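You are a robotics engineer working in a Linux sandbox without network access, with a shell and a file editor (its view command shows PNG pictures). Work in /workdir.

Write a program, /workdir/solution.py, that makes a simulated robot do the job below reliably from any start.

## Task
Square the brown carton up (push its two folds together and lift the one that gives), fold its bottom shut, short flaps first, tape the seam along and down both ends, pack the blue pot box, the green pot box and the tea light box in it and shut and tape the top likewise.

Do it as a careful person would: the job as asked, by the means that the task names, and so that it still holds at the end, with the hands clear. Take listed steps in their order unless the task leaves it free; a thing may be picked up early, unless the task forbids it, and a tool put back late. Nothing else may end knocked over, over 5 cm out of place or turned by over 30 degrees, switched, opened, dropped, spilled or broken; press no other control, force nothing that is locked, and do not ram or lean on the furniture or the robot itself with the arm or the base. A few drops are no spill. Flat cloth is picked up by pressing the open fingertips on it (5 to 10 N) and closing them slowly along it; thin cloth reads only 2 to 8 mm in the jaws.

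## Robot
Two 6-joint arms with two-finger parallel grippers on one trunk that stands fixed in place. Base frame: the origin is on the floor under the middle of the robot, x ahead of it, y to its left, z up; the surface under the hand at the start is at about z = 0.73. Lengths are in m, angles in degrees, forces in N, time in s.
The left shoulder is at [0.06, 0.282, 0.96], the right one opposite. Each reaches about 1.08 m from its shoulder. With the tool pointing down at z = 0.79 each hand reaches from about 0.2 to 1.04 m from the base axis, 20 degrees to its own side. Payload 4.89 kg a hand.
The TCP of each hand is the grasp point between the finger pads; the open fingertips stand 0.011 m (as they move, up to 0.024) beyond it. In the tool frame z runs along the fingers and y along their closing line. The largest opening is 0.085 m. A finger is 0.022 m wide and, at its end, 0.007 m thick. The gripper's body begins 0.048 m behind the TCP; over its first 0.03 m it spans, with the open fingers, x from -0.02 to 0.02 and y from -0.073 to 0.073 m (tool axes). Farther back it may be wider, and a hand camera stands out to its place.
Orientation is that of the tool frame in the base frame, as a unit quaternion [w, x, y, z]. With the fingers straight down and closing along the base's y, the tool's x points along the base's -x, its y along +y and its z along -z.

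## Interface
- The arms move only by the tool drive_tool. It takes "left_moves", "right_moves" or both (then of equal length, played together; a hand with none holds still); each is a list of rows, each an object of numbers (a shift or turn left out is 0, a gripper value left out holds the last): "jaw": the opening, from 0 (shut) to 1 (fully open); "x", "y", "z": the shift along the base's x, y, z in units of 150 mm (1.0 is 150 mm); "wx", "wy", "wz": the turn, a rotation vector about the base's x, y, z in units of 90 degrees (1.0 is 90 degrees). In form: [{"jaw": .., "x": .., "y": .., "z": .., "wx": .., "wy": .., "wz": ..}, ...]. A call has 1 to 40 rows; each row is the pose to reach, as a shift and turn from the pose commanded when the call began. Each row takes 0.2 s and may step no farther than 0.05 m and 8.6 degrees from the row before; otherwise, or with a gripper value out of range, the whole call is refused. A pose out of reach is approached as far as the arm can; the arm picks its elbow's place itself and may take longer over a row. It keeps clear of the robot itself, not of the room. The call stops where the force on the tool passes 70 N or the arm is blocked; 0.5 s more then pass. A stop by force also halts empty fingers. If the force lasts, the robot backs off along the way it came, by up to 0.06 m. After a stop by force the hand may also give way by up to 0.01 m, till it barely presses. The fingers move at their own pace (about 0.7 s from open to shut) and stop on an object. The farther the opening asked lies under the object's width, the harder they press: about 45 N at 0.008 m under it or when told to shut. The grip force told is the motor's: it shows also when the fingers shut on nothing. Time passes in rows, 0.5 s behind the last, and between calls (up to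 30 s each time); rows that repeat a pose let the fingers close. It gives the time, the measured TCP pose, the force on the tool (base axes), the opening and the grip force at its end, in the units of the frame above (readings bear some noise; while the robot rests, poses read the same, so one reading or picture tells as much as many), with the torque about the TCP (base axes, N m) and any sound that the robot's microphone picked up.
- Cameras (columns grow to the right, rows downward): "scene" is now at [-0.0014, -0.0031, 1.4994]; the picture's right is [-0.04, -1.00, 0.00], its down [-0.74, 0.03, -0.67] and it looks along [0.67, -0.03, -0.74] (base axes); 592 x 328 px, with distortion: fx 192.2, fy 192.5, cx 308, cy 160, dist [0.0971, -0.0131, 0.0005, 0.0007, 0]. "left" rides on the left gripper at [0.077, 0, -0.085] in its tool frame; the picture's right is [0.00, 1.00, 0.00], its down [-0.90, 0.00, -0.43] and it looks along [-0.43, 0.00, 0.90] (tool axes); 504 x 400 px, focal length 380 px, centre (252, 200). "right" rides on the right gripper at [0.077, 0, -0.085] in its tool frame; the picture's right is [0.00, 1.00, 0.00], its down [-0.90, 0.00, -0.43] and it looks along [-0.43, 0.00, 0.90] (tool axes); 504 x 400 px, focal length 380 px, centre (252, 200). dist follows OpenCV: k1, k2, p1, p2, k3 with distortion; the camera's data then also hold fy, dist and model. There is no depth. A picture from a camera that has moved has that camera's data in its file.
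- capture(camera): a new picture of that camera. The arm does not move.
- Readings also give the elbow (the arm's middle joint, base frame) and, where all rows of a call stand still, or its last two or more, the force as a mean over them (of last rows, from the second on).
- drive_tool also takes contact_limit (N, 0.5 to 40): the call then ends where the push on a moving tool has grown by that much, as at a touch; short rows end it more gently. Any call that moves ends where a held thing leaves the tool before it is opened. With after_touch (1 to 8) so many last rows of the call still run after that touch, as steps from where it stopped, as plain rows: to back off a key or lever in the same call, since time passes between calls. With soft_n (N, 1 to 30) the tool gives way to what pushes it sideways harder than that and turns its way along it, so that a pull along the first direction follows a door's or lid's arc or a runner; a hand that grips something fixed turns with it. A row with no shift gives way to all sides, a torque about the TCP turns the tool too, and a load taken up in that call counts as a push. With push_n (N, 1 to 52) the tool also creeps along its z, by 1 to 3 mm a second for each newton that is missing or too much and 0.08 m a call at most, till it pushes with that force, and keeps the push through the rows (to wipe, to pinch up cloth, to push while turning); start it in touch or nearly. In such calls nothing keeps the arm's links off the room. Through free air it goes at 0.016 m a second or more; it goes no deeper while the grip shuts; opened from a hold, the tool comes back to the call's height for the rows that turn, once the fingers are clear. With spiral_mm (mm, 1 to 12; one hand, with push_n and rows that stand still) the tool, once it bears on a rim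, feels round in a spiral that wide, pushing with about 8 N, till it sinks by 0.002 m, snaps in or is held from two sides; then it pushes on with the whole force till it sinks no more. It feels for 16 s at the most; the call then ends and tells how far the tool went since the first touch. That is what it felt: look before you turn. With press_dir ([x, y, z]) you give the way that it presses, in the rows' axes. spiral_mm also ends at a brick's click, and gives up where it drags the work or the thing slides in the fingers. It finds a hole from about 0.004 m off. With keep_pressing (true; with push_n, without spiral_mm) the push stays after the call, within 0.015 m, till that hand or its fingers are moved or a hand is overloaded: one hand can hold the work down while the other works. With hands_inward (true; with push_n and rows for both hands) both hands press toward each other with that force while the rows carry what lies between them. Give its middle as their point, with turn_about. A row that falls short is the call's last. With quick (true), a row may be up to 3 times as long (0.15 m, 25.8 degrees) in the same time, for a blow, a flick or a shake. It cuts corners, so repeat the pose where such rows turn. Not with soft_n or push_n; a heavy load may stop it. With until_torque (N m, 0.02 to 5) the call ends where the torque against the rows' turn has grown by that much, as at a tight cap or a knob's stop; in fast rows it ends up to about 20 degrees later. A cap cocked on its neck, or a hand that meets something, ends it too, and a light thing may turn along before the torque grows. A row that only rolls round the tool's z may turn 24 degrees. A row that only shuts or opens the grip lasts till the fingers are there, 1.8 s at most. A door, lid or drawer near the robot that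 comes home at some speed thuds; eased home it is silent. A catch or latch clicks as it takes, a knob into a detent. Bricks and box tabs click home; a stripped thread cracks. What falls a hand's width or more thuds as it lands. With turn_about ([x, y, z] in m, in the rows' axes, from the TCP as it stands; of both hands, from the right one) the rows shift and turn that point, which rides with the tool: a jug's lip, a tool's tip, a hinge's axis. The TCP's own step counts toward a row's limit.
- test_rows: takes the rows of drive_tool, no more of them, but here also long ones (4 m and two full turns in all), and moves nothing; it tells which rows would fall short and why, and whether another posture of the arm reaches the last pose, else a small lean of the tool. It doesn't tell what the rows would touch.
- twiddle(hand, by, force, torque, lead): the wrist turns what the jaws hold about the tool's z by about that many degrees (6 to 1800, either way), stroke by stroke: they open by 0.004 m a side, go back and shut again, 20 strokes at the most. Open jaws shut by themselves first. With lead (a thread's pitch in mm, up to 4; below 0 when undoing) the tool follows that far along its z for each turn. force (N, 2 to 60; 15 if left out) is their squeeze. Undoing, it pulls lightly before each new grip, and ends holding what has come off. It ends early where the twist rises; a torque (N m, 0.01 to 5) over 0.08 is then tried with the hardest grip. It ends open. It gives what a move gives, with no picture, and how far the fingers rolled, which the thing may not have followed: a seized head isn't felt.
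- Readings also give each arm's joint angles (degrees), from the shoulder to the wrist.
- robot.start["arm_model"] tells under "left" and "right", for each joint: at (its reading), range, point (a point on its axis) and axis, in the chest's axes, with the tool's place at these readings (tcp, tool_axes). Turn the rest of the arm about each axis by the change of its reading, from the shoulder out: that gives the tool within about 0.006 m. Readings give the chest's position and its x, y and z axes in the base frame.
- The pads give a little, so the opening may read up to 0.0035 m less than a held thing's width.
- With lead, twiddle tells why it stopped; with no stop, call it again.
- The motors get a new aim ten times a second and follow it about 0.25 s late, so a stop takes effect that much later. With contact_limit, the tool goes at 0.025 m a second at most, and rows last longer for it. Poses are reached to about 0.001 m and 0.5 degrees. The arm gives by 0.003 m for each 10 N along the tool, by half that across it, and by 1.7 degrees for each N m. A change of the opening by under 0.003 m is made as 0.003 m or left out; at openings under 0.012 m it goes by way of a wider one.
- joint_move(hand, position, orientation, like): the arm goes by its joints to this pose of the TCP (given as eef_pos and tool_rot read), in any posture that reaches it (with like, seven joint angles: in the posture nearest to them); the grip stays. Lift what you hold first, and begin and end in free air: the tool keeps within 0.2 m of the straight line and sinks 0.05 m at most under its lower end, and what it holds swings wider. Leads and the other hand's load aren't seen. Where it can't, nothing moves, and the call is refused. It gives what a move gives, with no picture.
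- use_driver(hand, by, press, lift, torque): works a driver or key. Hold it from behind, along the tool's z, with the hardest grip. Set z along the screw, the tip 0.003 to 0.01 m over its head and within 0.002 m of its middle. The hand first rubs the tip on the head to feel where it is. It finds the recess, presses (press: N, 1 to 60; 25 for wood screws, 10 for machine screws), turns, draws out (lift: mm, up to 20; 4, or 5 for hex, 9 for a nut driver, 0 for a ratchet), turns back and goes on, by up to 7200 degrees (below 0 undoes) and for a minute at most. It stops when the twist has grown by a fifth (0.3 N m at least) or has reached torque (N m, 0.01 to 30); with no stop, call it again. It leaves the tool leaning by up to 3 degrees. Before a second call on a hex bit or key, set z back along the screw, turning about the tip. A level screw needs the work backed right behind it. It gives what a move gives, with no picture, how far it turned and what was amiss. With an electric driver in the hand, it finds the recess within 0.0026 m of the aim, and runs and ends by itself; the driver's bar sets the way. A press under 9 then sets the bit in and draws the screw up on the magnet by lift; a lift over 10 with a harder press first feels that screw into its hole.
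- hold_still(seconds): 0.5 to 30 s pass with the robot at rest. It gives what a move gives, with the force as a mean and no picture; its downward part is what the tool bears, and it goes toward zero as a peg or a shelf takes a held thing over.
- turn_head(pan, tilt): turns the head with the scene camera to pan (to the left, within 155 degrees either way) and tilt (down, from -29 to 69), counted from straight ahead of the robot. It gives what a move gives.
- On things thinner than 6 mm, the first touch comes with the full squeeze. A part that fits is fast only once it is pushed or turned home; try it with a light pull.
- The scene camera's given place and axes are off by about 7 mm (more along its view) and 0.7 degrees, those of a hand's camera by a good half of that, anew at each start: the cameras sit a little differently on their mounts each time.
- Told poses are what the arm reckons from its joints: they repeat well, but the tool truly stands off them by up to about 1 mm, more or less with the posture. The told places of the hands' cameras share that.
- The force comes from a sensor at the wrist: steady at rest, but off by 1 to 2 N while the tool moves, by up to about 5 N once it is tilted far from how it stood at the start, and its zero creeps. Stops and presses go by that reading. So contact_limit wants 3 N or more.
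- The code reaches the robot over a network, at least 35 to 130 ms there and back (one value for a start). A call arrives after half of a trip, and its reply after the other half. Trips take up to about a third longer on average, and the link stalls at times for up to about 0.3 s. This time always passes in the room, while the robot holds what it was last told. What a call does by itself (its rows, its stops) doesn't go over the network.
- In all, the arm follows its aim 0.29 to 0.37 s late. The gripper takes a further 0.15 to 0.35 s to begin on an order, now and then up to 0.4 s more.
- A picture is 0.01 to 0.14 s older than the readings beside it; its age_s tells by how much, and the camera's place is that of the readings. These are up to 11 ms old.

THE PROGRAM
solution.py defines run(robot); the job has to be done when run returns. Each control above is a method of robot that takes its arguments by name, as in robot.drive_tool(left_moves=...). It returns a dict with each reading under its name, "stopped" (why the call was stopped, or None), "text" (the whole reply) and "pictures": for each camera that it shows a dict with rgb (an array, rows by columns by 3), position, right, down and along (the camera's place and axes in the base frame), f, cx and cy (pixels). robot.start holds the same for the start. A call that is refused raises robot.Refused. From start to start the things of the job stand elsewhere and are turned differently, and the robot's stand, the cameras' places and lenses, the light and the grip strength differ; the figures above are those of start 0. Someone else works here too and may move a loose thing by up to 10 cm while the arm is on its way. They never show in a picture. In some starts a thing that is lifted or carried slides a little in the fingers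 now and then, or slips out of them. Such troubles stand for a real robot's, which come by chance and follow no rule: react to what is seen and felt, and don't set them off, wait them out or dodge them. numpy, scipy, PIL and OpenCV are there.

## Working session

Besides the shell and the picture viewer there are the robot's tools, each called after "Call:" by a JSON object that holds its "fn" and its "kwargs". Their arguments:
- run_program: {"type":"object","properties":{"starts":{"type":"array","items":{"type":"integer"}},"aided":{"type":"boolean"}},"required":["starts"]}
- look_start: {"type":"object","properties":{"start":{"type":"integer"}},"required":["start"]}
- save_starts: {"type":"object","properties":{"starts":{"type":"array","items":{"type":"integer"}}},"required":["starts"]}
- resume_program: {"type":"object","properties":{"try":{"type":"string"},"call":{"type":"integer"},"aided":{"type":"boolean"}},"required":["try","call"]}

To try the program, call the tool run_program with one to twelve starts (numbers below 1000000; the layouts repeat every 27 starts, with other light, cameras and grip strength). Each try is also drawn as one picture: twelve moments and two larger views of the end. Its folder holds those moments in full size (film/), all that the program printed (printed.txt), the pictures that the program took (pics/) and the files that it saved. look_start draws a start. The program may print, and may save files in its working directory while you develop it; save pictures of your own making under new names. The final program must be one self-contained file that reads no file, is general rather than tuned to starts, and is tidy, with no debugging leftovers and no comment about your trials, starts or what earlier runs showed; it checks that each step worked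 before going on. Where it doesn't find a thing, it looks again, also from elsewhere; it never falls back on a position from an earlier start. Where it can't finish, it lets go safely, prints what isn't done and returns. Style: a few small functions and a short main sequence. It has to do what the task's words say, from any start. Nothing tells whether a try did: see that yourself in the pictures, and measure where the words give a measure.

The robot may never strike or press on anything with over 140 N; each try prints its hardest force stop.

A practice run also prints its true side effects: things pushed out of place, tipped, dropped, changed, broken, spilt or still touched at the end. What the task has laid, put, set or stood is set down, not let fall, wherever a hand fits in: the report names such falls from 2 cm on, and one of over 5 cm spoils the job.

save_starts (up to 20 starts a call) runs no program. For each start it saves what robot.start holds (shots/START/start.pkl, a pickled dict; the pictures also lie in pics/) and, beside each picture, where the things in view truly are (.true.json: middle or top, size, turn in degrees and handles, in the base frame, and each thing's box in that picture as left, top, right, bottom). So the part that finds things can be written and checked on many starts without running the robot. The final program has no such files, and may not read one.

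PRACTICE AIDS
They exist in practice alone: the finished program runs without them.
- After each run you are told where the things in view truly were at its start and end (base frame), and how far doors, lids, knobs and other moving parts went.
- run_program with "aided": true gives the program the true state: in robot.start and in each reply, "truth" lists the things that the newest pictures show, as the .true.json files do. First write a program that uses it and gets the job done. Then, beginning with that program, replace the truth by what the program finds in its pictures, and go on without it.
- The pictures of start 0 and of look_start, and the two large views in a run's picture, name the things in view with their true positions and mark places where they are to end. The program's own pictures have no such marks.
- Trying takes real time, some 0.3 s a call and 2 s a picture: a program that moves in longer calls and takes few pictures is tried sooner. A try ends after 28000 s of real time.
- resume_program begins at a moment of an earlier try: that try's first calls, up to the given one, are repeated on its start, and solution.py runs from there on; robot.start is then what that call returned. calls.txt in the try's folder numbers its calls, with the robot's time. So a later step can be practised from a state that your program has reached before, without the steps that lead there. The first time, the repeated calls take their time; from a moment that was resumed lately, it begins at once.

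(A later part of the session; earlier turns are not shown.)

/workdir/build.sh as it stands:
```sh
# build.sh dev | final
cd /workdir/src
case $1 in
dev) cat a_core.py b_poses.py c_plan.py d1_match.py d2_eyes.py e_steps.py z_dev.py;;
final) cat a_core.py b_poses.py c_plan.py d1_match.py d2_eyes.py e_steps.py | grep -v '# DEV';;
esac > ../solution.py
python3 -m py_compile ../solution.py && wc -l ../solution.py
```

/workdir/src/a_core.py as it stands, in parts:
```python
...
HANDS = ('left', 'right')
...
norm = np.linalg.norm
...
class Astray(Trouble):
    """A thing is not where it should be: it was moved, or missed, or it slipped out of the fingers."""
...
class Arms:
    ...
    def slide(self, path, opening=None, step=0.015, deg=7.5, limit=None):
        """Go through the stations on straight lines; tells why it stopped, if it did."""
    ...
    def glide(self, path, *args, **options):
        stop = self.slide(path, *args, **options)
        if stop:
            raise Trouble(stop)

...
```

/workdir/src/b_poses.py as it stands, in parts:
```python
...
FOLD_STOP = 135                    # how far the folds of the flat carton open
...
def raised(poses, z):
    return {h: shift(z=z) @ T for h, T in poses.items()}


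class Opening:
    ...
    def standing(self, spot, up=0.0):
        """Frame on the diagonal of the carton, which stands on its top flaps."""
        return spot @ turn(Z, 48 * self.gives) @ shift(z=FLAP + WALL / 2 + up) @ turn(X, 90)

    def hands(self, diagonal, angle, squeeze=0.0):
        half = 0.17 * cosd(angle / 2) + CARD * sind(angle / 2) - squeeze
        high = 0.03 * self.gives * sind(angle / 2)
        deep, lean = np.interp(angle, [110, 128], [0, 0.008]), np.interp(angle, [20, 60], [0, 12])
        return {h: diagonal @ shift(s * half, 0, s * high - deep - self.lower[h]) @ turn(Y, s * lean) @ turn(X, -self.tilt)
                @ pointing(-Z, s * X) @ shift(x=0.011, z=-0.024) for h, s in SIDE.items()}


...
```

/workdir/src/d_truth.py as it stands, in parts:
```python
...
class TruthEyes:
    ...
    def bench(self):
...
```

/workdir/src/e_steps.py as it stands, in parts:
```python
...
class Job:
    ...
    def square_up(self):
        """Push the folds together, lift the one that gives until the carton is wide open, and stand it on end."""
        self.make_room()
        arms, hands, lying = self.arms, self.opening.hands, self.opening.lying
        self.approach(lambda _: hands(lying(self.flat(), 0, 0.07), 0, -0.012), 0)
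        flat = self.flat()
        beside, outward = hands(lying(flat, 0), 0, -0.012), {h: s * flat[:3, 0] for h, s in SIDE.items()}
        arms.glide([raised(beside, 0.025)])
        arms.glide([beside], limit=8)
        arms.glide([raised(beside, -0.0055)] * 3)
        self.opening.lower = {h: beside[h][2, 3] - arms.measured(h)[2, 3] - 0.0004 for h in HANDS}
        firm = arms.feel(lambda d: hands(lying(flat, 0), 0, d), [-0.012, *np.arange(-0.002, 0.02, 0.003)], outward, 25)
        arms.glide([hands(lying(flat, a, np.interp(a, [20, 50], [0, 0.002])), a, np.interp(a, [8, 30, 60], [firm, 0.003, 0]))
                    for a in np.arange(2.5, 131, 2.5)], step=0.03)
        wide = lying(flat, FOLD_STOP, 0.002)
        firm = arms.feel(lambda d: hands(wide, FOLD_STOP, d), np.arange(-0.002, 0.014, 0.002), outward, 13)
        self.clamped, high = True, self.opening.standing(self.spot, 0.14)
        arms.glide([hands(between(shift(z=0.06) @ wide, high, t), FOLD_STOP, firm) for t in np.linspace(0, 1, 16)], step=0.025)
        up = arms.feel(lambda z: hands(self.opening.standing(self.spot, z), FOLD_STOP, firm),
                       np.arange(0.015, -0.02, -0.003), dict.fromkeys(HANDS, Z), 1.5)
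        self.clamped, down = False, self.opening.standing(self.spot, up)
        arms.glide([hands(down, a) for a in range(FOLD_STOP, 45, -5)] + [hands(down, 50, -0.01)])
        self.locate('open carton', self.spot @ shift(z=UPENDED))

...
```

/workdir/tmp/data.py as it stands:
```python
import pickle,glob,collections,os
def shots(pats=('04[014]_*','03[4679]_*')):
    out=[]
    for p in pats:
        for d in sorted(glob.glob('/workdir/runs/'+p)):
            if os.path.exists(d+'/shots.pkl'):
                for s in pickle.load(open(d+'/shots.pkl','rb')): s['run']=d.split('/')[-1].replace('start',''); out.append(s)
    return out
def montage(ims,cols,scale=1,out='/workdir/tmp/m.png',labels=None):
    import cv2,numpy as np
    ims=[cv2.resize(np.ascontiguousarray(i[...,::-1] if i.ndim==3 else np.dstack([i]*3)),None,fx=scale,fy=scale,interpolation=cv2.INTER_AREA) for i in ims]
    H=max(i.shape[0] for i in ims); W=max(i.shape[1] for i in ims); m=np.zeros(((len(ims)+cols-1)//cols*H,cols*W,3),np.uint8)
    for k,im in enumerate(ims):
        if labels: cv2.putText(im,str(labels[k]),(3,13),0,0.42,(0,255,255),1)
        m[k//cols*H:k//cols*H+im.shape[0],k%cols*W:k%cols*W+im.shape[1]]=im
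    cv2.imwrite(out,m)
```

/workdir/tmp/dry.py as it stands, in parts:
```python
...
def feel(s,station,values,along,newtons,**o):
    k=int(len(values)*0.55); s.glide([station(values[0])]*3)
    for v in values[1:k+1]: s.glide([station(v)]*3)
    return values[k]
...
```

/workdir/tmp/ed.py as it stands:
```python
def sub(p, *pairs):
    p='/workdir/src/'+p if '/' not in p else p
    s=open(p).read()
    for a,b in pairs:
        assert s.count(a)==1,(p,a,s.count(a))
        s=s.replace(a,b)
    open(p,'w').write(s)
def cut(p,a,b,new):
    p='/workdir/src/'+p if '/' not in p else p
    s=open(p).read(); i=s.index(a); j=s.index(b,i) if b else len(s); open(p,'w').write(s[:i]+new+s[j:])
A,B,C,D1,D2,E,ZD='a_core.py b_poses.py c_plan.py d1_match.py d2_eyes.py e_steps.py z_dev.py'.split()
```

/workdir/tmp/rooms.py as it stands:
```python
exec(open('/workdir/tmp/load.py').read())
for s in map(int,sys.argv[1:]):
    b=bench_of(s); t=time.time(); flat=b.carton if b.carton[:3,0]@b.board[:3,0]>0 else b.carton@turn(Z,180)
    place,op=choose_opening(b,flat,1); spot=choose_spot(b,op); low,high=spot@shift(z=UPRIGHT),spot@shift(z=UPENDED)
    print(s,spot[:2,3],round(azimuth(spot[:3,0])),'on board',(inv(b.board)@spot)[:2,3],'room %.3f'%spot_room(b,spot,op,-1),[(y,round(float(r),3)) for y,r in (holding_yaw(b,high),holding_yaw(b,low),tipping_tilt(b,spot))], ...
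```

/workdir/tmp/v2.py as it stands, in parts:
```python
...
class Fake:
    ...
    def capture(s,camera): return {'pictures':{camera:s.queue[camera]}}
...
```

```bash
cd /workdir; sed -n '8,62p' runs/045_start82/log.txt | grep -v -E '^\s+(File|~|self|return|raise|arms|stop)|^$|Traceback' | cut -c1-200; echo; grep -n -B6 -A42 'NOT FOUND' runs/045_start98/log.txt | grep -v -E '^[0-9]+-\s+(File|~|self|return|raise|arms|stop|seen)|^[0-9]+-$|Traceback' | cut -c1-200
```

```text
  7 square_up>make_room>locate>find left  bbf=0.0 btf=0.0 bw=178.0 fbf=0.0 ftf=0.0 lbf=0.0 ltf=0.0 lw=2.0 rbf=-0.0 rtf=-0.0 rw=2.0
   => flat carton sup 0.41 moved [-1.4 -1.4 0.0 mm -0.1 deg] error [-3.7 0.9 0.0 mm -0.3 deg]  []
  8 t54 square_up>make_room>carry>rest>travel x19 R p[ 0.45  -0.451  1.049] F[0.4 0.4 0.4] w0.0852 g0  
  9 t56 square_up>make_room>carry>take>travel x11 L p[0.369 0.187 0.873] F[-0.2  1.   0.4] w0.0784 g0  
 10 square_up>make_room>carry>take>confirm>find left  bbf=0.0 btf=0.0 bw=178.0 fbf=0.0 ftf=0.0 lbf=0.0 ltf=0.0 lw=2.0 rbf=-0.0 rtf=-0.0 rw=2.0
   => blue pot box sup 0.69 moved [-4.5 -0.4 1.3 mm -0.3 deg] error [-2.9 1.1 1.3 mm -1.0 deg]  tilt 2 (0) 
 11 t59 square_up>make_room>carry>take x3 L p[0.37  0.184 0.829] F[-0.6  0.5  0.4] w0.0784 g0  
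 12 t61 square_up>make_room>carry>take x3 L p[0.37  0.184 0.789] F[-0.1  0.4  0.2] w0.0784 g0  
 13 t64 square_up>make_room>carry>take>set_fingers x6 L p[0.37  0.184 0.789] F[0.  0.6 0.3] w0.0503 g0  
 14 t66 square_up>make_room>carry>take x6 L p[0.37  0.184 0.874] F[-0.5  0.7  0.3] w0.0503 g0  
<run_path>.Astray: the blue pot box is not where it should be
 15 t68 square_up>make_room>locate>travel x4 L p[0.37  0.151 0.953] F[-0.1  0.6 -0.4] w0.0852 g0  
 16 square_up>make_room>locate>find left  bbf=0.0 btf=0.0 bw=178.0 fbf=0.0 ftf=0.0 lbf=0.0 ltf=0.0 lw=2.0 rbf=-0.0 rtf=-0.0 rw=2.0
   => blue pot box sup 0.73 moved [-69.2 43.6 2.8 mm 0.2 deg] error [-1.7 4.2 2.8 mm -0.6 deg]  tilt 4 (0) 
 17 t70 square_up>make_room>carry>rest>travel x1 R p[ 0.449 -0.45   1.051] F[0.2 0.3 0.1] w0.0852 g0  
 18 t74 square_up>make_room>carry>take>travel x13 L p[0.341 0.11  0.873] F[-0.5  0.6  0.6] w0.0784 g0  
 19 square_up>make_room>carry>take>confirm>find left  bbf=0.0 btf=0.0 bw=178.0 fbf=0.0 ftf=0.0 lbf=0.0 ltf=0.0 lw=2.0 rbf=-0.0 rtf=-0.0 rw=2.0
   => blue pot box sup 0.73 moved [-1.9 1.0 2.0 mm -0.1 deg] error [0.6 1.7 2.0 mm -0.7 deg]  tilt 2 (0) 
 20 t76 square_up>make_room>carry>take x3 L p[0.341 0.11  0.83 ] F[-0.5  0.6  0.8] w0.0784 g0  
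 21 t78 square_up>make_room>carry>take x3 L p[0.342 0.109 0.79 ] F[-0.6  0.5  1.2] w0.0784 g0  
 22 t81 square_up>make_room>carry>take>set_fingers x6 L p[0.342 0.109 0.79 ] F[-0.2  0.5  1.1] w0.0536 g11  
 23 t83 square_up>make_room>carry>take x6 L p[0.341 0.11  0.875] F[-0.5  0.  -0.5] w0.0536 g10  
 24 t86 square_up>make_room>carry>put_down>travel x13 L p[0.626 0.304 0.861] F[-0.3  0.6 -0.4] w0.0536 g10  
 25 square_up>make_room>carry>put_down>grip>held left  bbf=0.0 btf=0.0 bw=178.0 fbf=0.0 ftf=0.0 ltf=0.0 lw=2.0 rbf=-0.0 rtf=-0.0 rw=2.0
   => held blue pot box sup 0.49 [ 0.889 -1.23   0.974] False
 26 t92 square_up>make_room>carry>put_down x6 L p[0.626 0.305 0.793] F[-0.4  0.3  0.3] w0.0532 g10  
 27 t94 square_up>make_room>carry>put_down>feel x3 L p[0.626 0.305 0.793] F[-0.6  0.4  0.2] w0.0532 g10  
 28 t95 square_up>make_room>carry>put_down>feel x3 L p[0.626 0.304 0.786] F[ 0.1  0.2 -0.2] w0.0532 g11  
 29 t96 square_up>make_room>carry>put_down>feel x3 L p[0.626 0.305 0.783] F[-0.6  0.4  0. ] w0.0532 g10  
 30 t97 square_up>make_room>carry>put_down>feel x3 L p[0.626 0.305 0.78 ] F[-0.4  0.5  0.5] w0.0532 g11  
 31 t99 square_up>make_room>carry>put_down>feel x3 L p[0.626 0.305 0.779] F[-0.1  0.3  0.3] w0.0532 g10  
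 32 t100 square_up>make_room>carry>put_down>feel x3 L p[0.626 0.305 0.779] F[-0.5  0.8  4.5] w0.0536 g10  
 33 t102 square_up>make_room>carry>put_down x5 L p[0.626 0.305 0.778] F[0.1 0.4 0.9] w0.0621 g0  
 34 t103 square_up>make_room>carry>put_down x3 L p[0.626 0.305 0.807] F[-0.2  0.1  0.3] w0.0621 g0  
 35 t105 square_up>make_room>carry>put_down x3 L p[0.626 0.305 0.862] F[-0.6  0.4 -0.1] w0.0621 g0  
 36 square_up>make_room>carry>put_down>find left  bbf=0.0 btf=0.0 bw=178.0 fbf=0.0 ftf=0.0 ltf=0.0 lw=2.0 rbf=-0.0 rtf=-0.0 rw=2.0
   => blue pot box sup 0.71 moved [-1.2 0.9 2.4 mm -0.3 deg] error [-1.8 1.5 2.4 mm -0.3 deg]  tilt 1 (0) 
 37 t107 square_up>make_room>carry>rest>travel x1 R p[ 0.45 -0.45  1.05] F[ 0.2  0.6 -0.1] w0.0852 g0  
 38 t110 square_up>make_room>carry>take>travel x9 L p[0.424 0.103 0.873] F[0.1 0.2 0.3] w0.0780 g0  
 39 square_up>make_room>carry>take>confirm>find left  bbf=0.0 btf=0.0 bw=178.0 fbf=0.0 ftf=0.0 ltf=0.0 lw=2.0 rbf=-0.0 rtf=-0.0 rw=2.0
   => green pot box sup 0.72 moved [-1.7 -1.3 2.4 mm 0.4 deg] error [-2.9 1.2 2.4 mm -0.3 deg]  tilt 2 (0) 
 40 t113 square_up>make_room>carry>take x3 L p[0.425 0.101 0.831] F[-0.5  0.4  0.8] w0.0780 g0  
 41 t115 square_up>make_room>carry>take x3 L p[0.425 0.101 0.791] F[-0.5  0.6  0.5] w0.0780 g0  

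247-225 t529 pack>locate>travel x4 R p[ 0.568 -0.015  1.06 ] F[-0.9 -1.4 -1.2] w0.0851 g0  
248-226 pack>locate>find right  bbf=90.8 btf=-49.2 bw=91.3 fbf=90.9 ftf=-49.3 lbf=100.9 ltf=1.3 lw=88.7 rbf=99.3 rtf=1.0 rw=88.7
249-   => open carton spread sup 0.61 moved [-3.7 -1.8 0.0 mm -0.2 deg] error [-1.7 -0.9 0.0 mm -0.5 deg]  [-0.884 -3.089 -5.515]
250-227 t534 pack>carry>rest>travel x1 L p[0.45 0.45 1.05] F[ 1.1  0.5 -0.1] w0.0000 g32  
251-228 t539 pack>carry>take>travel x22 R p[ 0.569 -0.242  0.873] F[-0.3  0.3 -0.3] w0.0783 g0  
252-229 pack>carry>take>confirm>find right  bbf=90.8 btf=-49.2 bw=91.3 fbf=90.9 ftf=-49.3 lbf=100.9 ltf=1.3 lw=88.7 rtf=1.0 rw=88.7
253:   => green pot box NOT FOUND
264-<run_path>.Astray: the green pot box is not where it should be
276-<run_path>.Astray: the green pot box is not where it should be
278-230 t542 locate>travel x4 R p[ 0.57  -0.209  0.952] F[-0.3  0.6 -0.1] w0.0851 g0  
279-231 locate>find right  bbf=90.8 btf=-49.2 bw=91.3 fbf=90.9 ftf=-49.3 lbf=100.9 ltf=1.3 lw=88.7 rtf=1.0 rw=88.7
280-   => green pot box sup 0.69 moved [-81.2 33.8 1.7 mm -1.1 deg] error [-6.0 1.9 1.7 mm 0.6 deg]  tilt 10 (0) 
281-232 t546 pack>locate>travel x8 R p[0.52  0.028 1.059] F[ 0.9  1.5 -0.3] w0.0851 g0  
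282-233 pack>locate>find right  bbf=90.8 btf=-49.2 bw=91.3 fbf=90.9 ftf=-49.3 lbf=100.9 ltf=1.3 lw=88.7 rbf=99.3 rtf=1.0 rw=88.7
283-   => open carton spread sup 0.59 moved [4.4 1.5 0.0 mm 0.2 deg] error [2.7 0.6 0.0 mm -0.2 deg]  [-0.836 -4.129 -4.263]
284-234 t550 pack>carry>rest>travel x1 L p[0.45 0.45 1.05] F[0.4 0.9 0.3] w0.0000 g32  
285-235 t553 pack>carry>take>travel x10 R p[ 0.592 -0.161  0.873] F[-0.2  0.2  0.1] w0.0783 g0  
286-236 pack>carry>take>confirm>find right  bbf=90.8 btf=-49.2 bw=91.3 fbf=90.9 ftf=-49.3 lbf=100.9 ltf=1.3 lw=88.7 rbf=99.3 rtf=1.0 rw=88.7
287-   => green pot box sup 0.68 moved [1.2 -0.9 1.8 mm -0.9 deg] error [0.2 0.3 1.8 mm -0.4 deg]  tilt 1 (0) 
288-237 t555 pack>carry>take x3 R p[ 0.592 -0.164  0.829] F[ 0.1  0.1 -0.1] w0.0783 g0  
289-238 t558 pack>carry>take x3 R p[ 0.591 -0.164  0.79 ] F[ 0.4 -0.8  1.9] w0.0783 g0  
290-239 t560 pack>carry>take>set_fingers x6 R p[ 0.591 -0.164  0.791] F[-0.5  0.3  2.4] w0.0532 g17  
291-240 t562 pack>carry>take x6 R p[ 0.591 -0.164  0.875] F[-0.3  0.3 -1.9] w0.0532 g16  
292-241 t565 pack>carry>put_down>travel x9 R p[0.522 0.032 0.984] F[-0.2 -0.6 -1.2] w0.0532 g17  
293-242 pack>carry>put_down>grip>held right  bbf=90.8 btf=-49.1 bw=91.3 fbf=90.8 ftf=-49.3 lbf=100.5 ltf=1.3 lw=88.7 rbf=99.1 rtf=1.0 rw=88.7
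294-   => held green pot box sup 0.60 [-1.008 -2.51   1.606] False
295-243 t575 pack>carry>put_down x13 R p[0.522 0.033 0.81 ] F[-0.3 -0.1 -1.1] w0.0532 g17  
```

```bash
cd /workdir; export OMP_NUM_THREADS=1 OPENBLAS_NUM_THREADS=1; python3 - <<'EOF'
exec(open('tmp/data.py').read())
ims=[];lab=[]
for st,ns in ((81,(4,5)),(83,(4,5)),(82,range(9,20)),(98,(229,231,232))):
    S=shots(['045_start%d'%st])
    for s in S:
        if s['n'] in ns: ims.append(s['pic']['rgb']); lab.append('%d %d %s'%(st,s['n'],s['tag'][-20:]))
montage(ims,4,0.8,labels=lab)
EOF
```

```text
(no output)
```

View /workdir/tmp/m.png

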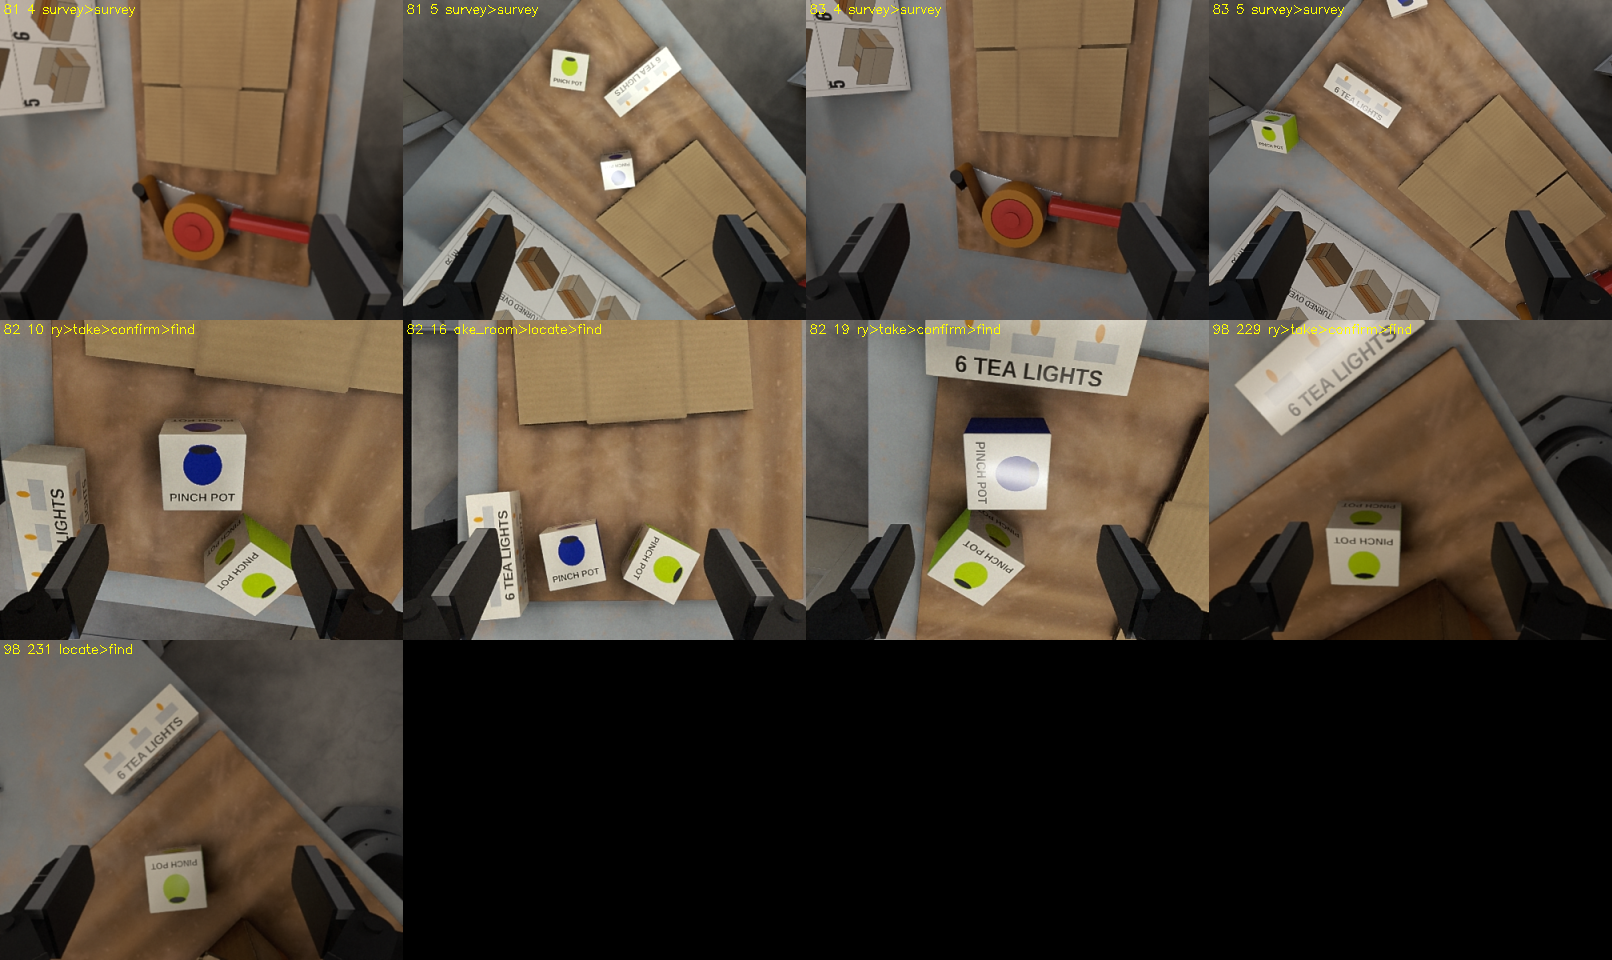

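```bash
cd /workdir; export OMP_NUM_THREADS=1 OPENBLAS_NUM_THREADS=1; cat > tmp/moves.py <<'EOF'
"""things that changed place between two pictures while not being carried"""
import sys,glob,numpy as np
exec(open('/workdir/tmp/data.py').read())
for pat in sys.argv[1:]:
  for d in sorted(glob.glob('/workdir/runs/'+pat)):
    S=shots([d.split('/')[-1]]); last={}
    for s in S:
        for n in ('blue pot box','green pot box','tea light box','red tape gun','carton leaflet','brown carton'):
            t=s['truth'].get(n)
            if not t: continue
            c=np.array(t['centre'])
            if n in last:
                m=np.linalg.norm(c-last[n][0])
                carried=any(w in s['tag']+last[n][2] for w in ('put_down','grip','turn_over>locate','square_up>locate','drag','locate held','start_tape')) 
                if m>0.02 and not carried: print(s['run'],n,'%.3f'%m,last[n][1],last[n][2],'->',s['n'],s['tag'],last[n][0],c)
            last[n]=(c,s['n'],s['tag'])
EOF
python3 tmp/moves.py '045_*' '044_*' '041_*' '040_*' | cut -c1-220
```

```text
045_82 blue pot box 0.080 10 square_up>make_room>carry>take>confirm>find -> 16 square_up>make_room>locate>find [0.371 0.186 0.763] [0.343 0.111 0.763]
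045_83 green pot box 0.054 212 pack>carry>take>confirm>find -> 218 locate>find [ 0.526 -0.39   0.761] [ 0.578 -0.402  0.751]
044_54 blue pot box 0.143 10 make_room>set_aside>pick>approach>find -> 17 make_room>set_aside>place>held [ 0.669 -0.038  0.763] [ 0.714 -0.149  0.842]
044_54 blue pot box 0.079 17 make_room>set_aside>place>held -> 30 make_room>set_aside>pick>approach>find [ 0.714 -0.149  0.842] [ 0.714 -0.149  0.763]
044_54 green pot box 0.084 30 make_room>set_aside>pick>approach>find -> 36 make_room>set_aside>place>held [ 0.496 -0.116  0.763] [ 0.474 -0.135  0.842]
044_54 green pot box 0.079 36 make_room>set_aside>place>held -> 49 make_room>set_aside>pick>approach>find [ 0.474 -0.135  0.842] [ 0.474 -0.135  0.763]
044_54 tea light box 0.269 49 make_room>set_aside>pick>approach>find -> 56 make_room>set_aside>place>held [ 0.515 -0.004  0.76 ] [ 0.628 -0.235  0.839]
044_54 tea light box 0.079 56 make_room>set_aside>place>held -> 77 make_room>locate>find [ 0.628 -0.235  0.839] [ 0.629 -0.234  0.76 ]
044_54 red tape gun 0.766 144 take_gun>approach>find -> 150 run_tape>held [0.995 0.325 0.771] [ 0.431 -0.141  0.999]
044_54 red tape gun 0.362 150 run_tape>held -> 179 run_tape>held [ 0.431 -0.141  0.999] [0.674 0.116 1.074]
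044_54 blue pot box 0.272 248 pack_boxes>pack>pick>approach>find -> 255 pack_boxes>pack>place>held [ 0.714 -0.149  0.763] [0.622 0.014 0.961]
044_54 blue pot box 0.194 255 pack_boxes>pack>place>held -> 268 pack_boxes>pack>pick>approach>find [0.622 0.014 0.961] [0.622 0.014 0.767]
044_54 green pot box 0.293 268 pack_boxes>pack>pick>approach>find -> 275 pack_boxes>pack>place>held [ 0.474 -0.135  0.763] [0.576 0.058 0.959]
044_54 green pot box 0.192 275 pack_boxes>pack>place>held -> 288 pack_boxes>pack>pick>approach>find [0.576 0.058 0.959] [0.576 0.058 0.767]
044_54 tea light box 0.334 288 pack_boxes>pack>pick>approach>find -> 294 pack_boxes>pack>place>held [ 0.629 -0.234  0.76 ] [0.6   0.035 0.956]
044_54 tea light box 0.150 294 pack_boxes>pack>place>held -> 306 pack_boxes>locate>find [0.6   0.035 0.956] [0.6   0.034 0.806]
044_54 red tape gun 0.747 344 take_gun>approach>find -> 350 run_tape>held [0.994 0.325 0.771] [ 0.43  -0.138  0.932]
044_54 red tape gun 0.362 350 run_tape>held -> 381 run_tape>held [ 0.43  -0.138  0.932] [0.677 0.116 1.005]
044_54 red tape gun 0.445 381 run_tape>held -> 407 locate>find [0.677 0.116 1.005] [0.993 0.325 0.771]
044_56 red tape gun 0.691 76 take_gun>approach>find -> 84  [0.892 0.227 0.771] [ 0.377 -0.167  1.011]
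044_62 red tape gun 0.638 79 take_gun>approach>find -> 85 run_tape>held [0.846 0.324 0.771] [ 0.413 -0.085  0.999]
044_62 red tape gun 0.361 85 run_tape>held -> 115 run_tape>held [ 0.413 -0.085  0.999] [0.651 0.176 1.074]
044_62 blue pot box 0.381 185 pack_boxes>pack>pick>approach>find -> 191 pack_boxes>pack>place>held [ 0.5   -0.238  0.763] [0.601 0.072 0.961]
044_62 blue pot box 0.194 191 pack_boxes>pack>place>held -> 205 pack_boxes>pack>pick>approach>find [0.601 0.072 0.961] [0.601 0.072 0.767]
044_62 green pot box 0.362 205 pack_boxes>pack>pick>approach>find -> 211 pack_boxes>pack>place>held [ 0.332 -0.094  0.763] [0.554 0.115 0.959]
044_62 green pot box 0.192 211 pack_boxes>pack>place>held -> 223 pack_boxes>pack>pick>approach>find [0.554 0.115 0.959] [0.554 0.115 0.767]
044_62 tea light box 0.315 223 pack_boxes>pack>pick>approach>find -> 229 pack_boxes>pack>place>held [0.337 0.057 0.756] [0.577 0.092 0.957]
044_62 tea light box 0.150 229 pack_boxes>pack>place>held -> 238 pack_boxes>locate>find [0.577 0.092 0.957] [0.575 0.091 0.807]
044_62 red tape gun 0.616 276 take_gun>approach>find -> 282 run_tape>held [0.845 0.323 0.771] [ 0.415 -0.087  0.932]
044_62 red tape gun 0.361 282 run_tape>held -> 314 run_tape>held [ 0.415 -0.087  0.932] [0.652 0.175 1.005]
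044_62 red tape gun 0.336 314 run_tape>held -> 340 locate>find [0.652 0.175 1.005] [0.844 0.322 0.771]
044_64 green pot box 0.295 10 make_room>set_aside>pick>approach>find -> 17 make_room>set_aside>place>held [0.431 0.116 0.763] [ 0.648 -0.067  0.842]
044_64 green pot box 0.079 17 make_room>set_aside>place>held -> 28  [ 0.648 -0.067  0.842] [ 0.648 -0.068  0.763]
044_71 tea light box 0.319 10 make_room>set_aside>pick>approach>find -> 16 make_room>set_aside>place>held [ 0.486 -0.024  0.76 ] [ 0.626 -0.302  0.828]
044_71 tea light box 0.080 16 make_room>set_aside>place>held -> 29 square_up>approach>find [ 0.626 -0.302  0.828] [ 0.627 -0.302  0.748]
044_71 red tape gun 0.810 93 take_gun>approach>find -> 99 run_tape>held [0.964 0.294 0.771] [ 0.349 -0.181  1.   ]
044_71 red tape gun 0.362 99 run_tape>held -> 129 run_tape>held [ 0.349 -0.181  1.   ] [0.604 0.065 1.074]
044_71 blue pot box 0.272 201 pack_boxes>pack>pick>approach>find -> 208 pack_boxes>pack>place>held [ 0.682 -0.169  0.763] [ 0.548 -0.038  0.96 ]
044_71 blue pot box 0.193 208 pack_boxes>pack>place>held -> 220 pack_boxes>pack>pick>approach>find [ 0.548 -0.038  0.96 ] [ 0.549 -0.037  0.767]
044_71 green pot box 0.323 220 pack_boxes>pack>pick>approach>find -> 226 pack_boxes>pack>place>held [ 0.569 -0.239  0.763] [0.504 0.009 0.96 ]
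044_71 green pot box 0.193 226 pack_boxes>pack>place>held -> 239 pack_boxes>pack>pick>approach>find [0.504 0.009 0.96 ] [0.504 0.009 0.767]
044_71 tea light box 0.370 239 pack_boxes>pack>pick>approach>find -> 245 pack_boxes>pack>place>held [ 0.627 -0.302  0.748] [ 0.527 -0.014  0.958]
044_71 tea light box 0.152 245 pack_boxes>pack>place>held -> 257 pack_boxes>locate>find [ 0.527 -0.014  0.958] [ 0.527 -0.014  0.806]
044_71 red tape gun 0.794 295 take_gun>approach>find -> 301 run_tape>held [0.963 0.294 0.771] [ 0.348 -0.181  0.932]
044_71 red tape gun 0.364 301 run_tape>held -> 332 run_tape>held [ 0.348 -0.181  0.932] [0.605 0.066 1.005]
044_71 red tape gun 0.483 332 run_tape>held -> 358 locate>find [0.605 0.066 1.005] [0.961 0.293 0.771]
044_76 tea light box 0.166 10 make_room>set_aside>pick>approach>find -> 16 make_room>set_aside>place>held [0.499 0.033 0.76 ] [ 0.388 -0.061  0.84 ]
044_76 tea light box 0.080 16 make_room>set_aside>place>held -> 27 square_up>approach>find [ 0.388 -0.061  0.84 ] [ 0.389 -0.06   0.76 ]
044_76 red tape gun 0.750 92 take_gun>approach>find -> 98 run_tape>held [0.917 0.39  0.771] [ 0.336 -0.023  1.003]
044_76 red tape gun 0.363 98 run_tape>held -> 128 run_tape>held [ 0.336 -0.023  1.003] [0.597 0.219 1.073]
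044_76 blue pot box 0.291 197 pack_boxes>pack>pick>approach>find -> 204 pack_boxes>pack>place>held [ 0.584 -0.091  0.763] [0.539 0.119 0.96 ]
044_76 blue pot box 0.192 204 pack_boxes>pack>place>held -> 217 pack_boxes>pack>pick>approach>find [0.539 0.119 0.96 ] [0.539 0.119 0.768]
044_76 green pot box 0.381 217 pack_boxes>pack>pick>approach>find -> 224 pack_boxes>pack>place>held [ 0.479 -0.159  0.763] [0.495 0.167 0.959]
044_76 green pot box 0.192 224 pack_boxes>pack>place>held -> 237 pack_boxes>pack>pick>approach>find [0.495 0.167 0.959] [0.495 0.167 0.767]
044_76 tea light box 0.311 237 pack_boxes>pack>pick>approach>find -> 243 pack_boxes>pack>place>held [ 0.389 -0.06   0.76 ] [0.517 0.144 0.957]
044_76 tea light box 0.150 243 pack_boxes>pack>place>held -> 254 pack_boxes>locate>find [0.517 0.144 0.957] [0.517 0.145 0.807]
044_76 red tape gun 0.727 292 take_gun>approach>find -> 298 run_tape>held [0.917 0.389 0.771] [ 0.343 -0.027  0.934]
044_76 red tape gun 0.362 298 run_tape>held -> 328 run_tape>held [ 0.343 -0.027  0.934] [0.603 0.215 1.004]
044_76 red tape gun 0.427 328 run_tape>held -> 352 locate>find [0.603 0.215 1.004] [0.917 0.387 0.771]
044_79 tea light box 0.112 10 make_room>set_aside>pick>approach>find -> 16 make_room>set_aside>place>held [ 0.44  -0.141  0.76 ] [ 0.391 -0.201  0.841]
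044_79 tea light box 0.081 16 make_room>set_aside>place>held -> 29 square_up>approach>find [ 0.391 -0.201  0.841] [ 0.392 -0.202  0.76 ]
044_79 red tape gun 0.730 94 take_gun>approach>find -> 100 run_tape>held [0.88  0.291 0.771] [ 0.305 -0.095  1.001]
044_79 red tape gun 0.363 100 run_tape>held -> 130 run_tape>held [ 0.305 -0.095  1.001] [0.611 0.086 1.074]
044_79 blue pot box 0.275 202 pack_boxes>pack>pick>approach>find -> 209 pack_boxes>pack>place>held [ 0.616 -0.172  0.763] [0.532 0.001 0.96 ]
044_79 blue pot box 0.193 209 pack_boxes>pack>place>held -> 221 pack_boxes>pack>pick>approach>find [0.532 0.001 0.96 ] [0.532 0.001 0.767]
044_79 green pot box 0.401 221 pack_boxes>pack>pick>approach>find -> 227 pack_boxes>pack>place>held [ 0.485 -0.296  0.763] [0.499 0.057 0.953]
044_79 green pot box 0.186 227 pack_boxes>pack>place>held -> 238 pack_boxes>pack>pick>approach>find [0.499 0.057 0.953] [0.499 0.057 0.767]
044_79 tea light box 0.328 238 pack_boxes>pack>pick>approach>find -> 244 pack_boxes>pack>place>held [ 0.392 -0.202  0.76 ] [0.515 0.03  0.957]
044_79 tea light box 0.151 244 pack_boxes>pack>place>held -> 256 pack_boxes>locate>find [0.515 0.03  0.957] [0.515 0.03  0.806]
044_79 red tape gun 0.707 294 take_gun>approach>find -> 300 run_tape>held [0.879 0.29  0.771] [ 0.309 -0.096  0.93 ]
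044_79 red tape gun 0.363 300 run_tape>held -> 332 run_tape>held [ 0.309 -0.096  0.93 ] [0.613 0.087 1.005]
044_79 red tape gun 0.407 332 run_tape>held -> 359 locate>find [0.613 0.087 1.005] [0.878 0.289 0.771]
044_80 green pot box 0.248 10 make_room>set_aside>pick>approach>find -> 17 make_room>set_aside>place>held [ 0.484 -0.05   0.763] [ 0.656 -0.211  0.842]
044_80 green pot box 0.079 17 make_room>set_aside>place>held -> 30 square_up>approach>find [ 0.656 -0.211  0.842] [ 0.656 -0.21   0.763]
041_28 blue pot box 0.290 11 make_room>set_aside>pick>approach>find -> 17 make_room>set_aside>place>held [0.371 0.186 0.763] [0.627 0.304 0.83 ]
041_28 blue pot box 0.079 17 make_room>set_aside>place>held -> 30 make_room>set_aside>pick>approach>find [0.627 0.304 0.83 ] [0.628 0.304 0.751]
041_28 green pot box 0.352 30 make_room>set_aside>pick>approach>find -> 36 make_room>set_aside>place>held [0.427 0.103 0.763] [0.627 0.385 0.83 ]
041_28 green pot box 0.079 36 make_room>set_aside>place>held -> 49 make_room>set_aside>pick>approach>find [0.627 0.385 0.83 ] [0.628 0.385 0.751]
041_28 tea light box 0.582 49 make_room>set_aside>pick>approach>find -> 55 make_room>set_aside>place>held [0.267 0.111 0.76 ] [0.332 0.684 0.84 ]
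041_28 tea light box 0.080 55 make_room>set_aside>place>held -> 74 make_room>locate>find [0.332 0.684 0.84 ] [0.332 0.684 0.76 ]
041_28 brown carton 0.023 55 make_room>set_aside>place>held -> 76 square_up>approach>find [0.39  0.486 0.744] [0.413 0.486 0.744]
041_28 red tape gun 0.871 137 take_gun>approach>find -> 143 run_tape>held [0.42  0.777 0.771] [ 0.351 -0.061  0.998]
041_28 red tape gun 0.119 143 run_tape>held -> 161  [ 0.351 -0.061  0.998] [0.407 0.036 1.039]
041_29 red tape gun 0.655 73 take_gun>approach>find -> 81  [0.891 0.227 0.771] [ 0.419 -0.157  1.014]
041_34 red tape gun 0.663 77 take_gun>approach>find -> 83 run_tape>held [0.853 0.336 0.771] [ 0.39  -0.079  1.002]
041_34 red tape gun 0.118 83 run_tape>held -> 103  [ 0.39  -0.079  1.002] [0.467 0.003 1.039]
040_28 blue pot box 0.291 11 make_room>set_aside>pick>approach>find -> 17 make_room>set_aside>place>held [0.371 0.186 0.763] [0.628 0.304 0.83 ]
040_28 blue pot box 0.079 17 make_room>set_aside>place>held -> 30 make_room>set_aside>pick>approach>find [0.628 0.304 0.83 ] [0.628 0.303 0.751]
040_28 green pot box 0.353 30 make_room>set_aside>pick>approach>find -> 36 make_room>set_aside>place>held [0.427 0.103 0.763] [0.628 0.385 0.831]
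040_28 green pot box 0.080 36 make_room>set_aside>place>held -> 49 make_room>set_aside>pick>approach>find [0.628 0.385 0.831] [0.628 0.385 0.751]
040_28 tea light box 0.582 49 make_room>set_aside>pick>approach>find -> 55 make_room>set_aside>place>held [0.267 0.111 0.76 ] [0.332 0.684 0.839]
040_28 tea light box 0.079 55 make_room>set_aside>place>held -> 76 make_room>locate>find [0.332 0.684 0.839] [0.332 0.684 0.76 ]
040_28 brown carton 0.021 55 make_room>set_aside>place>held -> 78 square_up>approach>find [0.39  0.486 0.744] [0.411 0.485 0.744]
```

```bash
cd /workdir; export OMP_NUM_THREADS=1 OPENBLAS_NUM_THREADS=1; python3 - <<'EOF'
exec(open('tmp/data.py').read())
import numpy as np
for run,name in (('045_start98','green pot box'),('044_start55','blue pot box'),('044_start80','red tape gun')):
  S=shots([run]); prev=None
  for s in S:
    t=s['truth'].get(name)
    if t:
        if prev is None or np.linalg.norm(np.array(t['centre'])-prev[0])>0.01: print(run,prev,'->',s['n'],s['tag'][-30:],t['centre'],t['yaw'])
        prev=(t['centre'],s['n'],s['tag'][-30:])
EOF
grep -E '^ ?(21[0-9]|22[0-9]) t' runs/045_start98/log.txt | cut -c1-120 | tail -12; ls runs/044_start55; tail -12 runs/044_start55/printed.txt | cut -c1-200;  tail -12 runs/044_start80/printed.txt | cut -c1-200
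```

```text
045_start98 None -> 1 survey>glance [0.569, -0.239, 0.763] 9.0
045_start98 ([0.569, -0.239, 0.763], 28, '>make_room>carry>put_down>find') -> 31 quare_up>approach>confirm>find [0.591, -0.163, 0.763] 6.0
045_start98 ([0.591, -0.163, 0.763], 236, 'pack>carry>take>confirm>find') -> 242 pack>carry>put_down>grip>held [0.522, 0.033, 0.957] 44.0
045_start98 ([0.522, 0.033, 0.957], 242, 'pack>carry>put_down>grip>held') -> 253 pack>carry>put_down>find [0.523, 0.033, 0.767] 44.0
044_start55 None -> 3 survey>survey [0.371, 0.186, 0.763] 11.0
044_start80 None -> 3 survey>survey [0.92, 0.251, 0.771] -50.0
215 t514 pack>carry>put_down>feel x3 R p[ 0.567 -0.014  0.803] F[-0.7 -0.2 -0.8] w0.0532 g16  
216 t516 pack>carry>put_down>feel x3 R p[ 0.567 -0.014  0.8  ] F[-0.6  0.  -1.1] w0.0532 g17  
217 t517 pack>carry>put_down>feel x3 R p[ 0.567 -0.014  0.798] F[ 0.  -0.1 -0.7] w0.0532 g17  
218 t518 pack>carry>put_down>feel x3 R p[ 0.567 -0.014  0.796] F[-0.1 -0.2 -0.6] w0.0532 g17  
219 t520 pack>carry>put_down>feel x3 R p[ 0.567 -0.014  0.795] F[-0.2 -0.2 -0.8] w0.0532 g17  
220 t521 pack>carry>put_down>feel x3 R p[ 0.567 -0.014  0.794] F[-0.4 -0.4  2.8] w0.0532 g17  
221 t523 pack>carry>put_down x5 R p[ 0.567 -0.014  0.793] F[-0.2 -0.3 -0.3] w0.0616 g0  
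222 t524 pack>carry>put_down x4 R p[ 0.567 -0.015  0.825] F[-0.3  0.  -1.4] w0.0616 g0  
223 t526 pack>carry>put_down x7 R p[ 0.567 -0.014  0.988] F[-0.6  0.  -0.5] w0.0616 g0  
225 t529 pack>locate>travel x4 R p[ 0.568 -0.015  1.06 ] F[-0.9 -1.4 -1.2] w0.0851 g0  
227 t534 pack>carry>rest>travel x1 L p[0.45 0.45 1.05] F[ 1.1  0.5 -0.1] w0.0000 g32  
228 t539 pack>carry>take>travel x22 R p[ 0.569 -0.242  0.873] F[-0.3  0.3 -0.3] w0.0783 g0  
calls.txt
film
film.png
pics
printed.txt
shots.pkl
solution.py
states.pkl
  File "solution.py", line 796, in pick
    arms.glide([{hand: shift(z=0.08) @ box @ grip}], holding=True)
    ~~~~~~~~~~^^^^^^^^^^^^^^^^^^^^^^^^^^^^^^^^^^^^^^^^^^^^^^^^^^^^
  File "solution.py", line 198, in glide
    stop = self.slide(path, *args, **options)
  File "solution.py", line 193, in slide
    raise Slipped('it slipped out of the fingers')
<run_path>.Slipped: it slipped out of the fingers

 15  scene  bbf=0.0 btf=0.0 bw=178.0 fbf=0.0 ftf=0.0 lbf=0.0 ltf=0.0 lw=2.0 rbf=-0.0 rtf=-0.0 rw=2.0
 16  left  bbf=0.0 btf=0.0 bw=178.0 fbf=0.0 ftf=0.0 lbf=0.0 ltf=0.0 lw=2.0 rbf=-0.0 rtf=-0.0 rw=2.0
 17  right  bbf=0.0 bw=178.0 fbf=0.0 lbf=0.0 ltf=0.0 lw=2.0 rbf=-0.0 rw=2.0
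  File "solution.py", line 924, in take_gun
    arms.glide([{'left': shift(z=z) @ gun @ GUN_TAKEN} for z in (0.02, 0.09)], holding=True)
    ~~~~~~~~~~^^^^^^^^^^^^^^^^^^^^^^^^^^^^^^^^^^^^^^^^^^^^^^^^^^^^^^^^^^^^^^^^^^^^^^^^^^^^^^
  File "solution.py", line 198, in glide
    stop = self.slide(path, *args, **options)
  File "solution.py", line 193, in slide
    raise Slipped('it slipped out of the fingers')
<run_path>.Slipped: it slipped out of the fingers

 98  scene  bbf=89.4 btf=2.0 bw=92.8 fbf=89.0 ftf=-0.0 lbf=98.6 ltf=0.0 lw=87.2 rbf=102.7 rw=87.2
 99  left  bbf=89.3 btf=2.0 bw=92.8 fbf=89.0 ftf=-0.0 lbf=98.6 ltf=0.0 lw=87.2 rbf=102.7 rw=87.2
100  right  bbf=89.3 fbf=89.0 ftf=-0.0 lbf=98.6 lw=87.2 rbf=102.7 rtf=-0.0 rw=87.2
```

```bash
cd /workdir; export OMP_NUM_THREADS=1 OPENBLAS_NUM_THREADS=1; python3 - <<'EOF'
import re,numpy as np
for run,c,a,b in (('045_start98',(0.569,-0.239,0.763),1,33),('045_start82',(0.371,0.186,0.763),1,13),('045_start83',(0.526,-0.39,0.761),186,214)):
    out=[]
    for l in open('runs/%s/log.txt'%run):
        m=re.match(r' *(\d+) t(\d+) (\S+)',l)
        if m and a<=int(m.group(1))<=b:
            d=[(h,np.linalg.norm(np.array(p.split(),float)-c)) for h,p in re.findall(r'([LR]) p\[([^]]*)\]',l)]
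            out.append('%s(t%s %s):%s'%(m.group(1),m.group(2),m.group(3).split('>')[-1],' '.join('%s%.2f'%x for x in d)))
    print(run,'; '.join(out))
EOF
```

```text
045_start98 2(t4 travel):L0.64; 3(t6 travel):R0.44; 6(t42 travel):L0.48; 8(t55 travel):L0.76; 9(t59 travel):R0.26; 11(t62 take):R0.25; 12(t64 take):R0.24; 13(t67 set_fingers):R0.24; 14(t69 take):R0.26; 15(t73 travel):R0.14; 16(t78 travel):R0.13; 18(t83 put_down):R0.09; 19(t85 feel):R0.09; 20(t86 feel):R0.09; 21(t87 feel):R0.09; 22(t88 feel):R0.09; 23(t90 feel):R0.09; 24(t91 feel):R0.09; 25(t93 put_down):R0.09; 26(t95 put_down):R0.10; 27(t96 put_down):R0.13; 29(t102 travel):L0.60 R0.16; 30(t104 travel):L0.55 R0.20; 33(t108 square_up):L0.55 R0.18
045_start82 2(t3 travel):L0.53; 3(t6 travel):R0.40; 6(t41 travel):L0.37; 8(t54 travel):R0.70; 9(t56 travel):L0.11; 11(t59 take):L0.07; 12(t61 take):L0.03; 13(t64 set_fingers):L0.03
045_start83 186(t432 travel):L0.89; 187(t437 travel):R0.33; 188(t439 travel):R0.32; 190(t441 take):R0.31; 191(t444 take):R0.31; 192(t446 set_fingers):R0.31; 193(t448 take):R0.33; 194(t451 travel):R0.46; 196(t461 put_down):R0.41; 197(t462 feel):R0.41; 198(t464 feel):R0.40; 199(t465 feel):R0.40; 200(t466 feel):R0.40; 201(t468 feel):R0.40; 202(t469 feel):R0.40; 203(t470 feel):R0.40; 204(t472 put_down):R0.40; 205(t474 put_down):R0.41; 206(t476 put_down):R0.46; 208(t479 travel):R0.50; 210(t483 travel):L0.89; 211(t487 travel):R0.11; 213(t490 take):R0.06; 214(t492 take):R0.03
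```

```bash
cd /workdir; export OMP_NUM_THREADS=1 OPENBLAS_NUM_THREADS=1; python3 - <<'EOF'
exec(open('/workdir/tmp/ed.py').read())
sub(E,("""        arms.glide([raised(beside, 0.025)])
        arms.glide([beside], limit=8)
        arms.glide([raised(beside, -0.0055)] * 3)
""","""        arms.glide([raised(beside, 0.045)])
        if arms.slide([beside], limit=8):
            arms.glide([raised(beside, 0.07)])
            raise Astray('flat carton', self.bench.carton)
        [self.robot.capture(camera=h) for h in HANDS]  # DEV
        arms.glide([raised(beside, -0.0055)] * 3)
"""),
("""        up = arms.feel(lambda z: hands(self.opening.standing(self.spot, z), FOLD_STOP, firm),""",
"""        [self.robot.capture(camera=h) for h in (*HANDS, 'scene')]  # DEV
        up = arms.feel(lambda z: hands(self.opening.standing(self.spot, z), FOLD_STOP, firm),"""))
EOF
bash build.sh dev; python3 tmp/dry.py 2 17 1 2>&1 | grep -v "put_down>travel.*load block"
```

```text
1594 ../solution.py
start 2 calls 313 pics 41 sim 618 s cpu 13 
      tape>start_tape>rot>roll (0.006, 'load-knuckle')
start 17 calls 332 pics 44 sim 644 s cpu 19 
      tape>start_tape>rot>roll (0.002, 'load-knuckle')
start 1 calls 385 pics 51 sim 742 s cpu 21 
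      tape>start_tape>rot>roll (0.002, 'load-knuckle')
```

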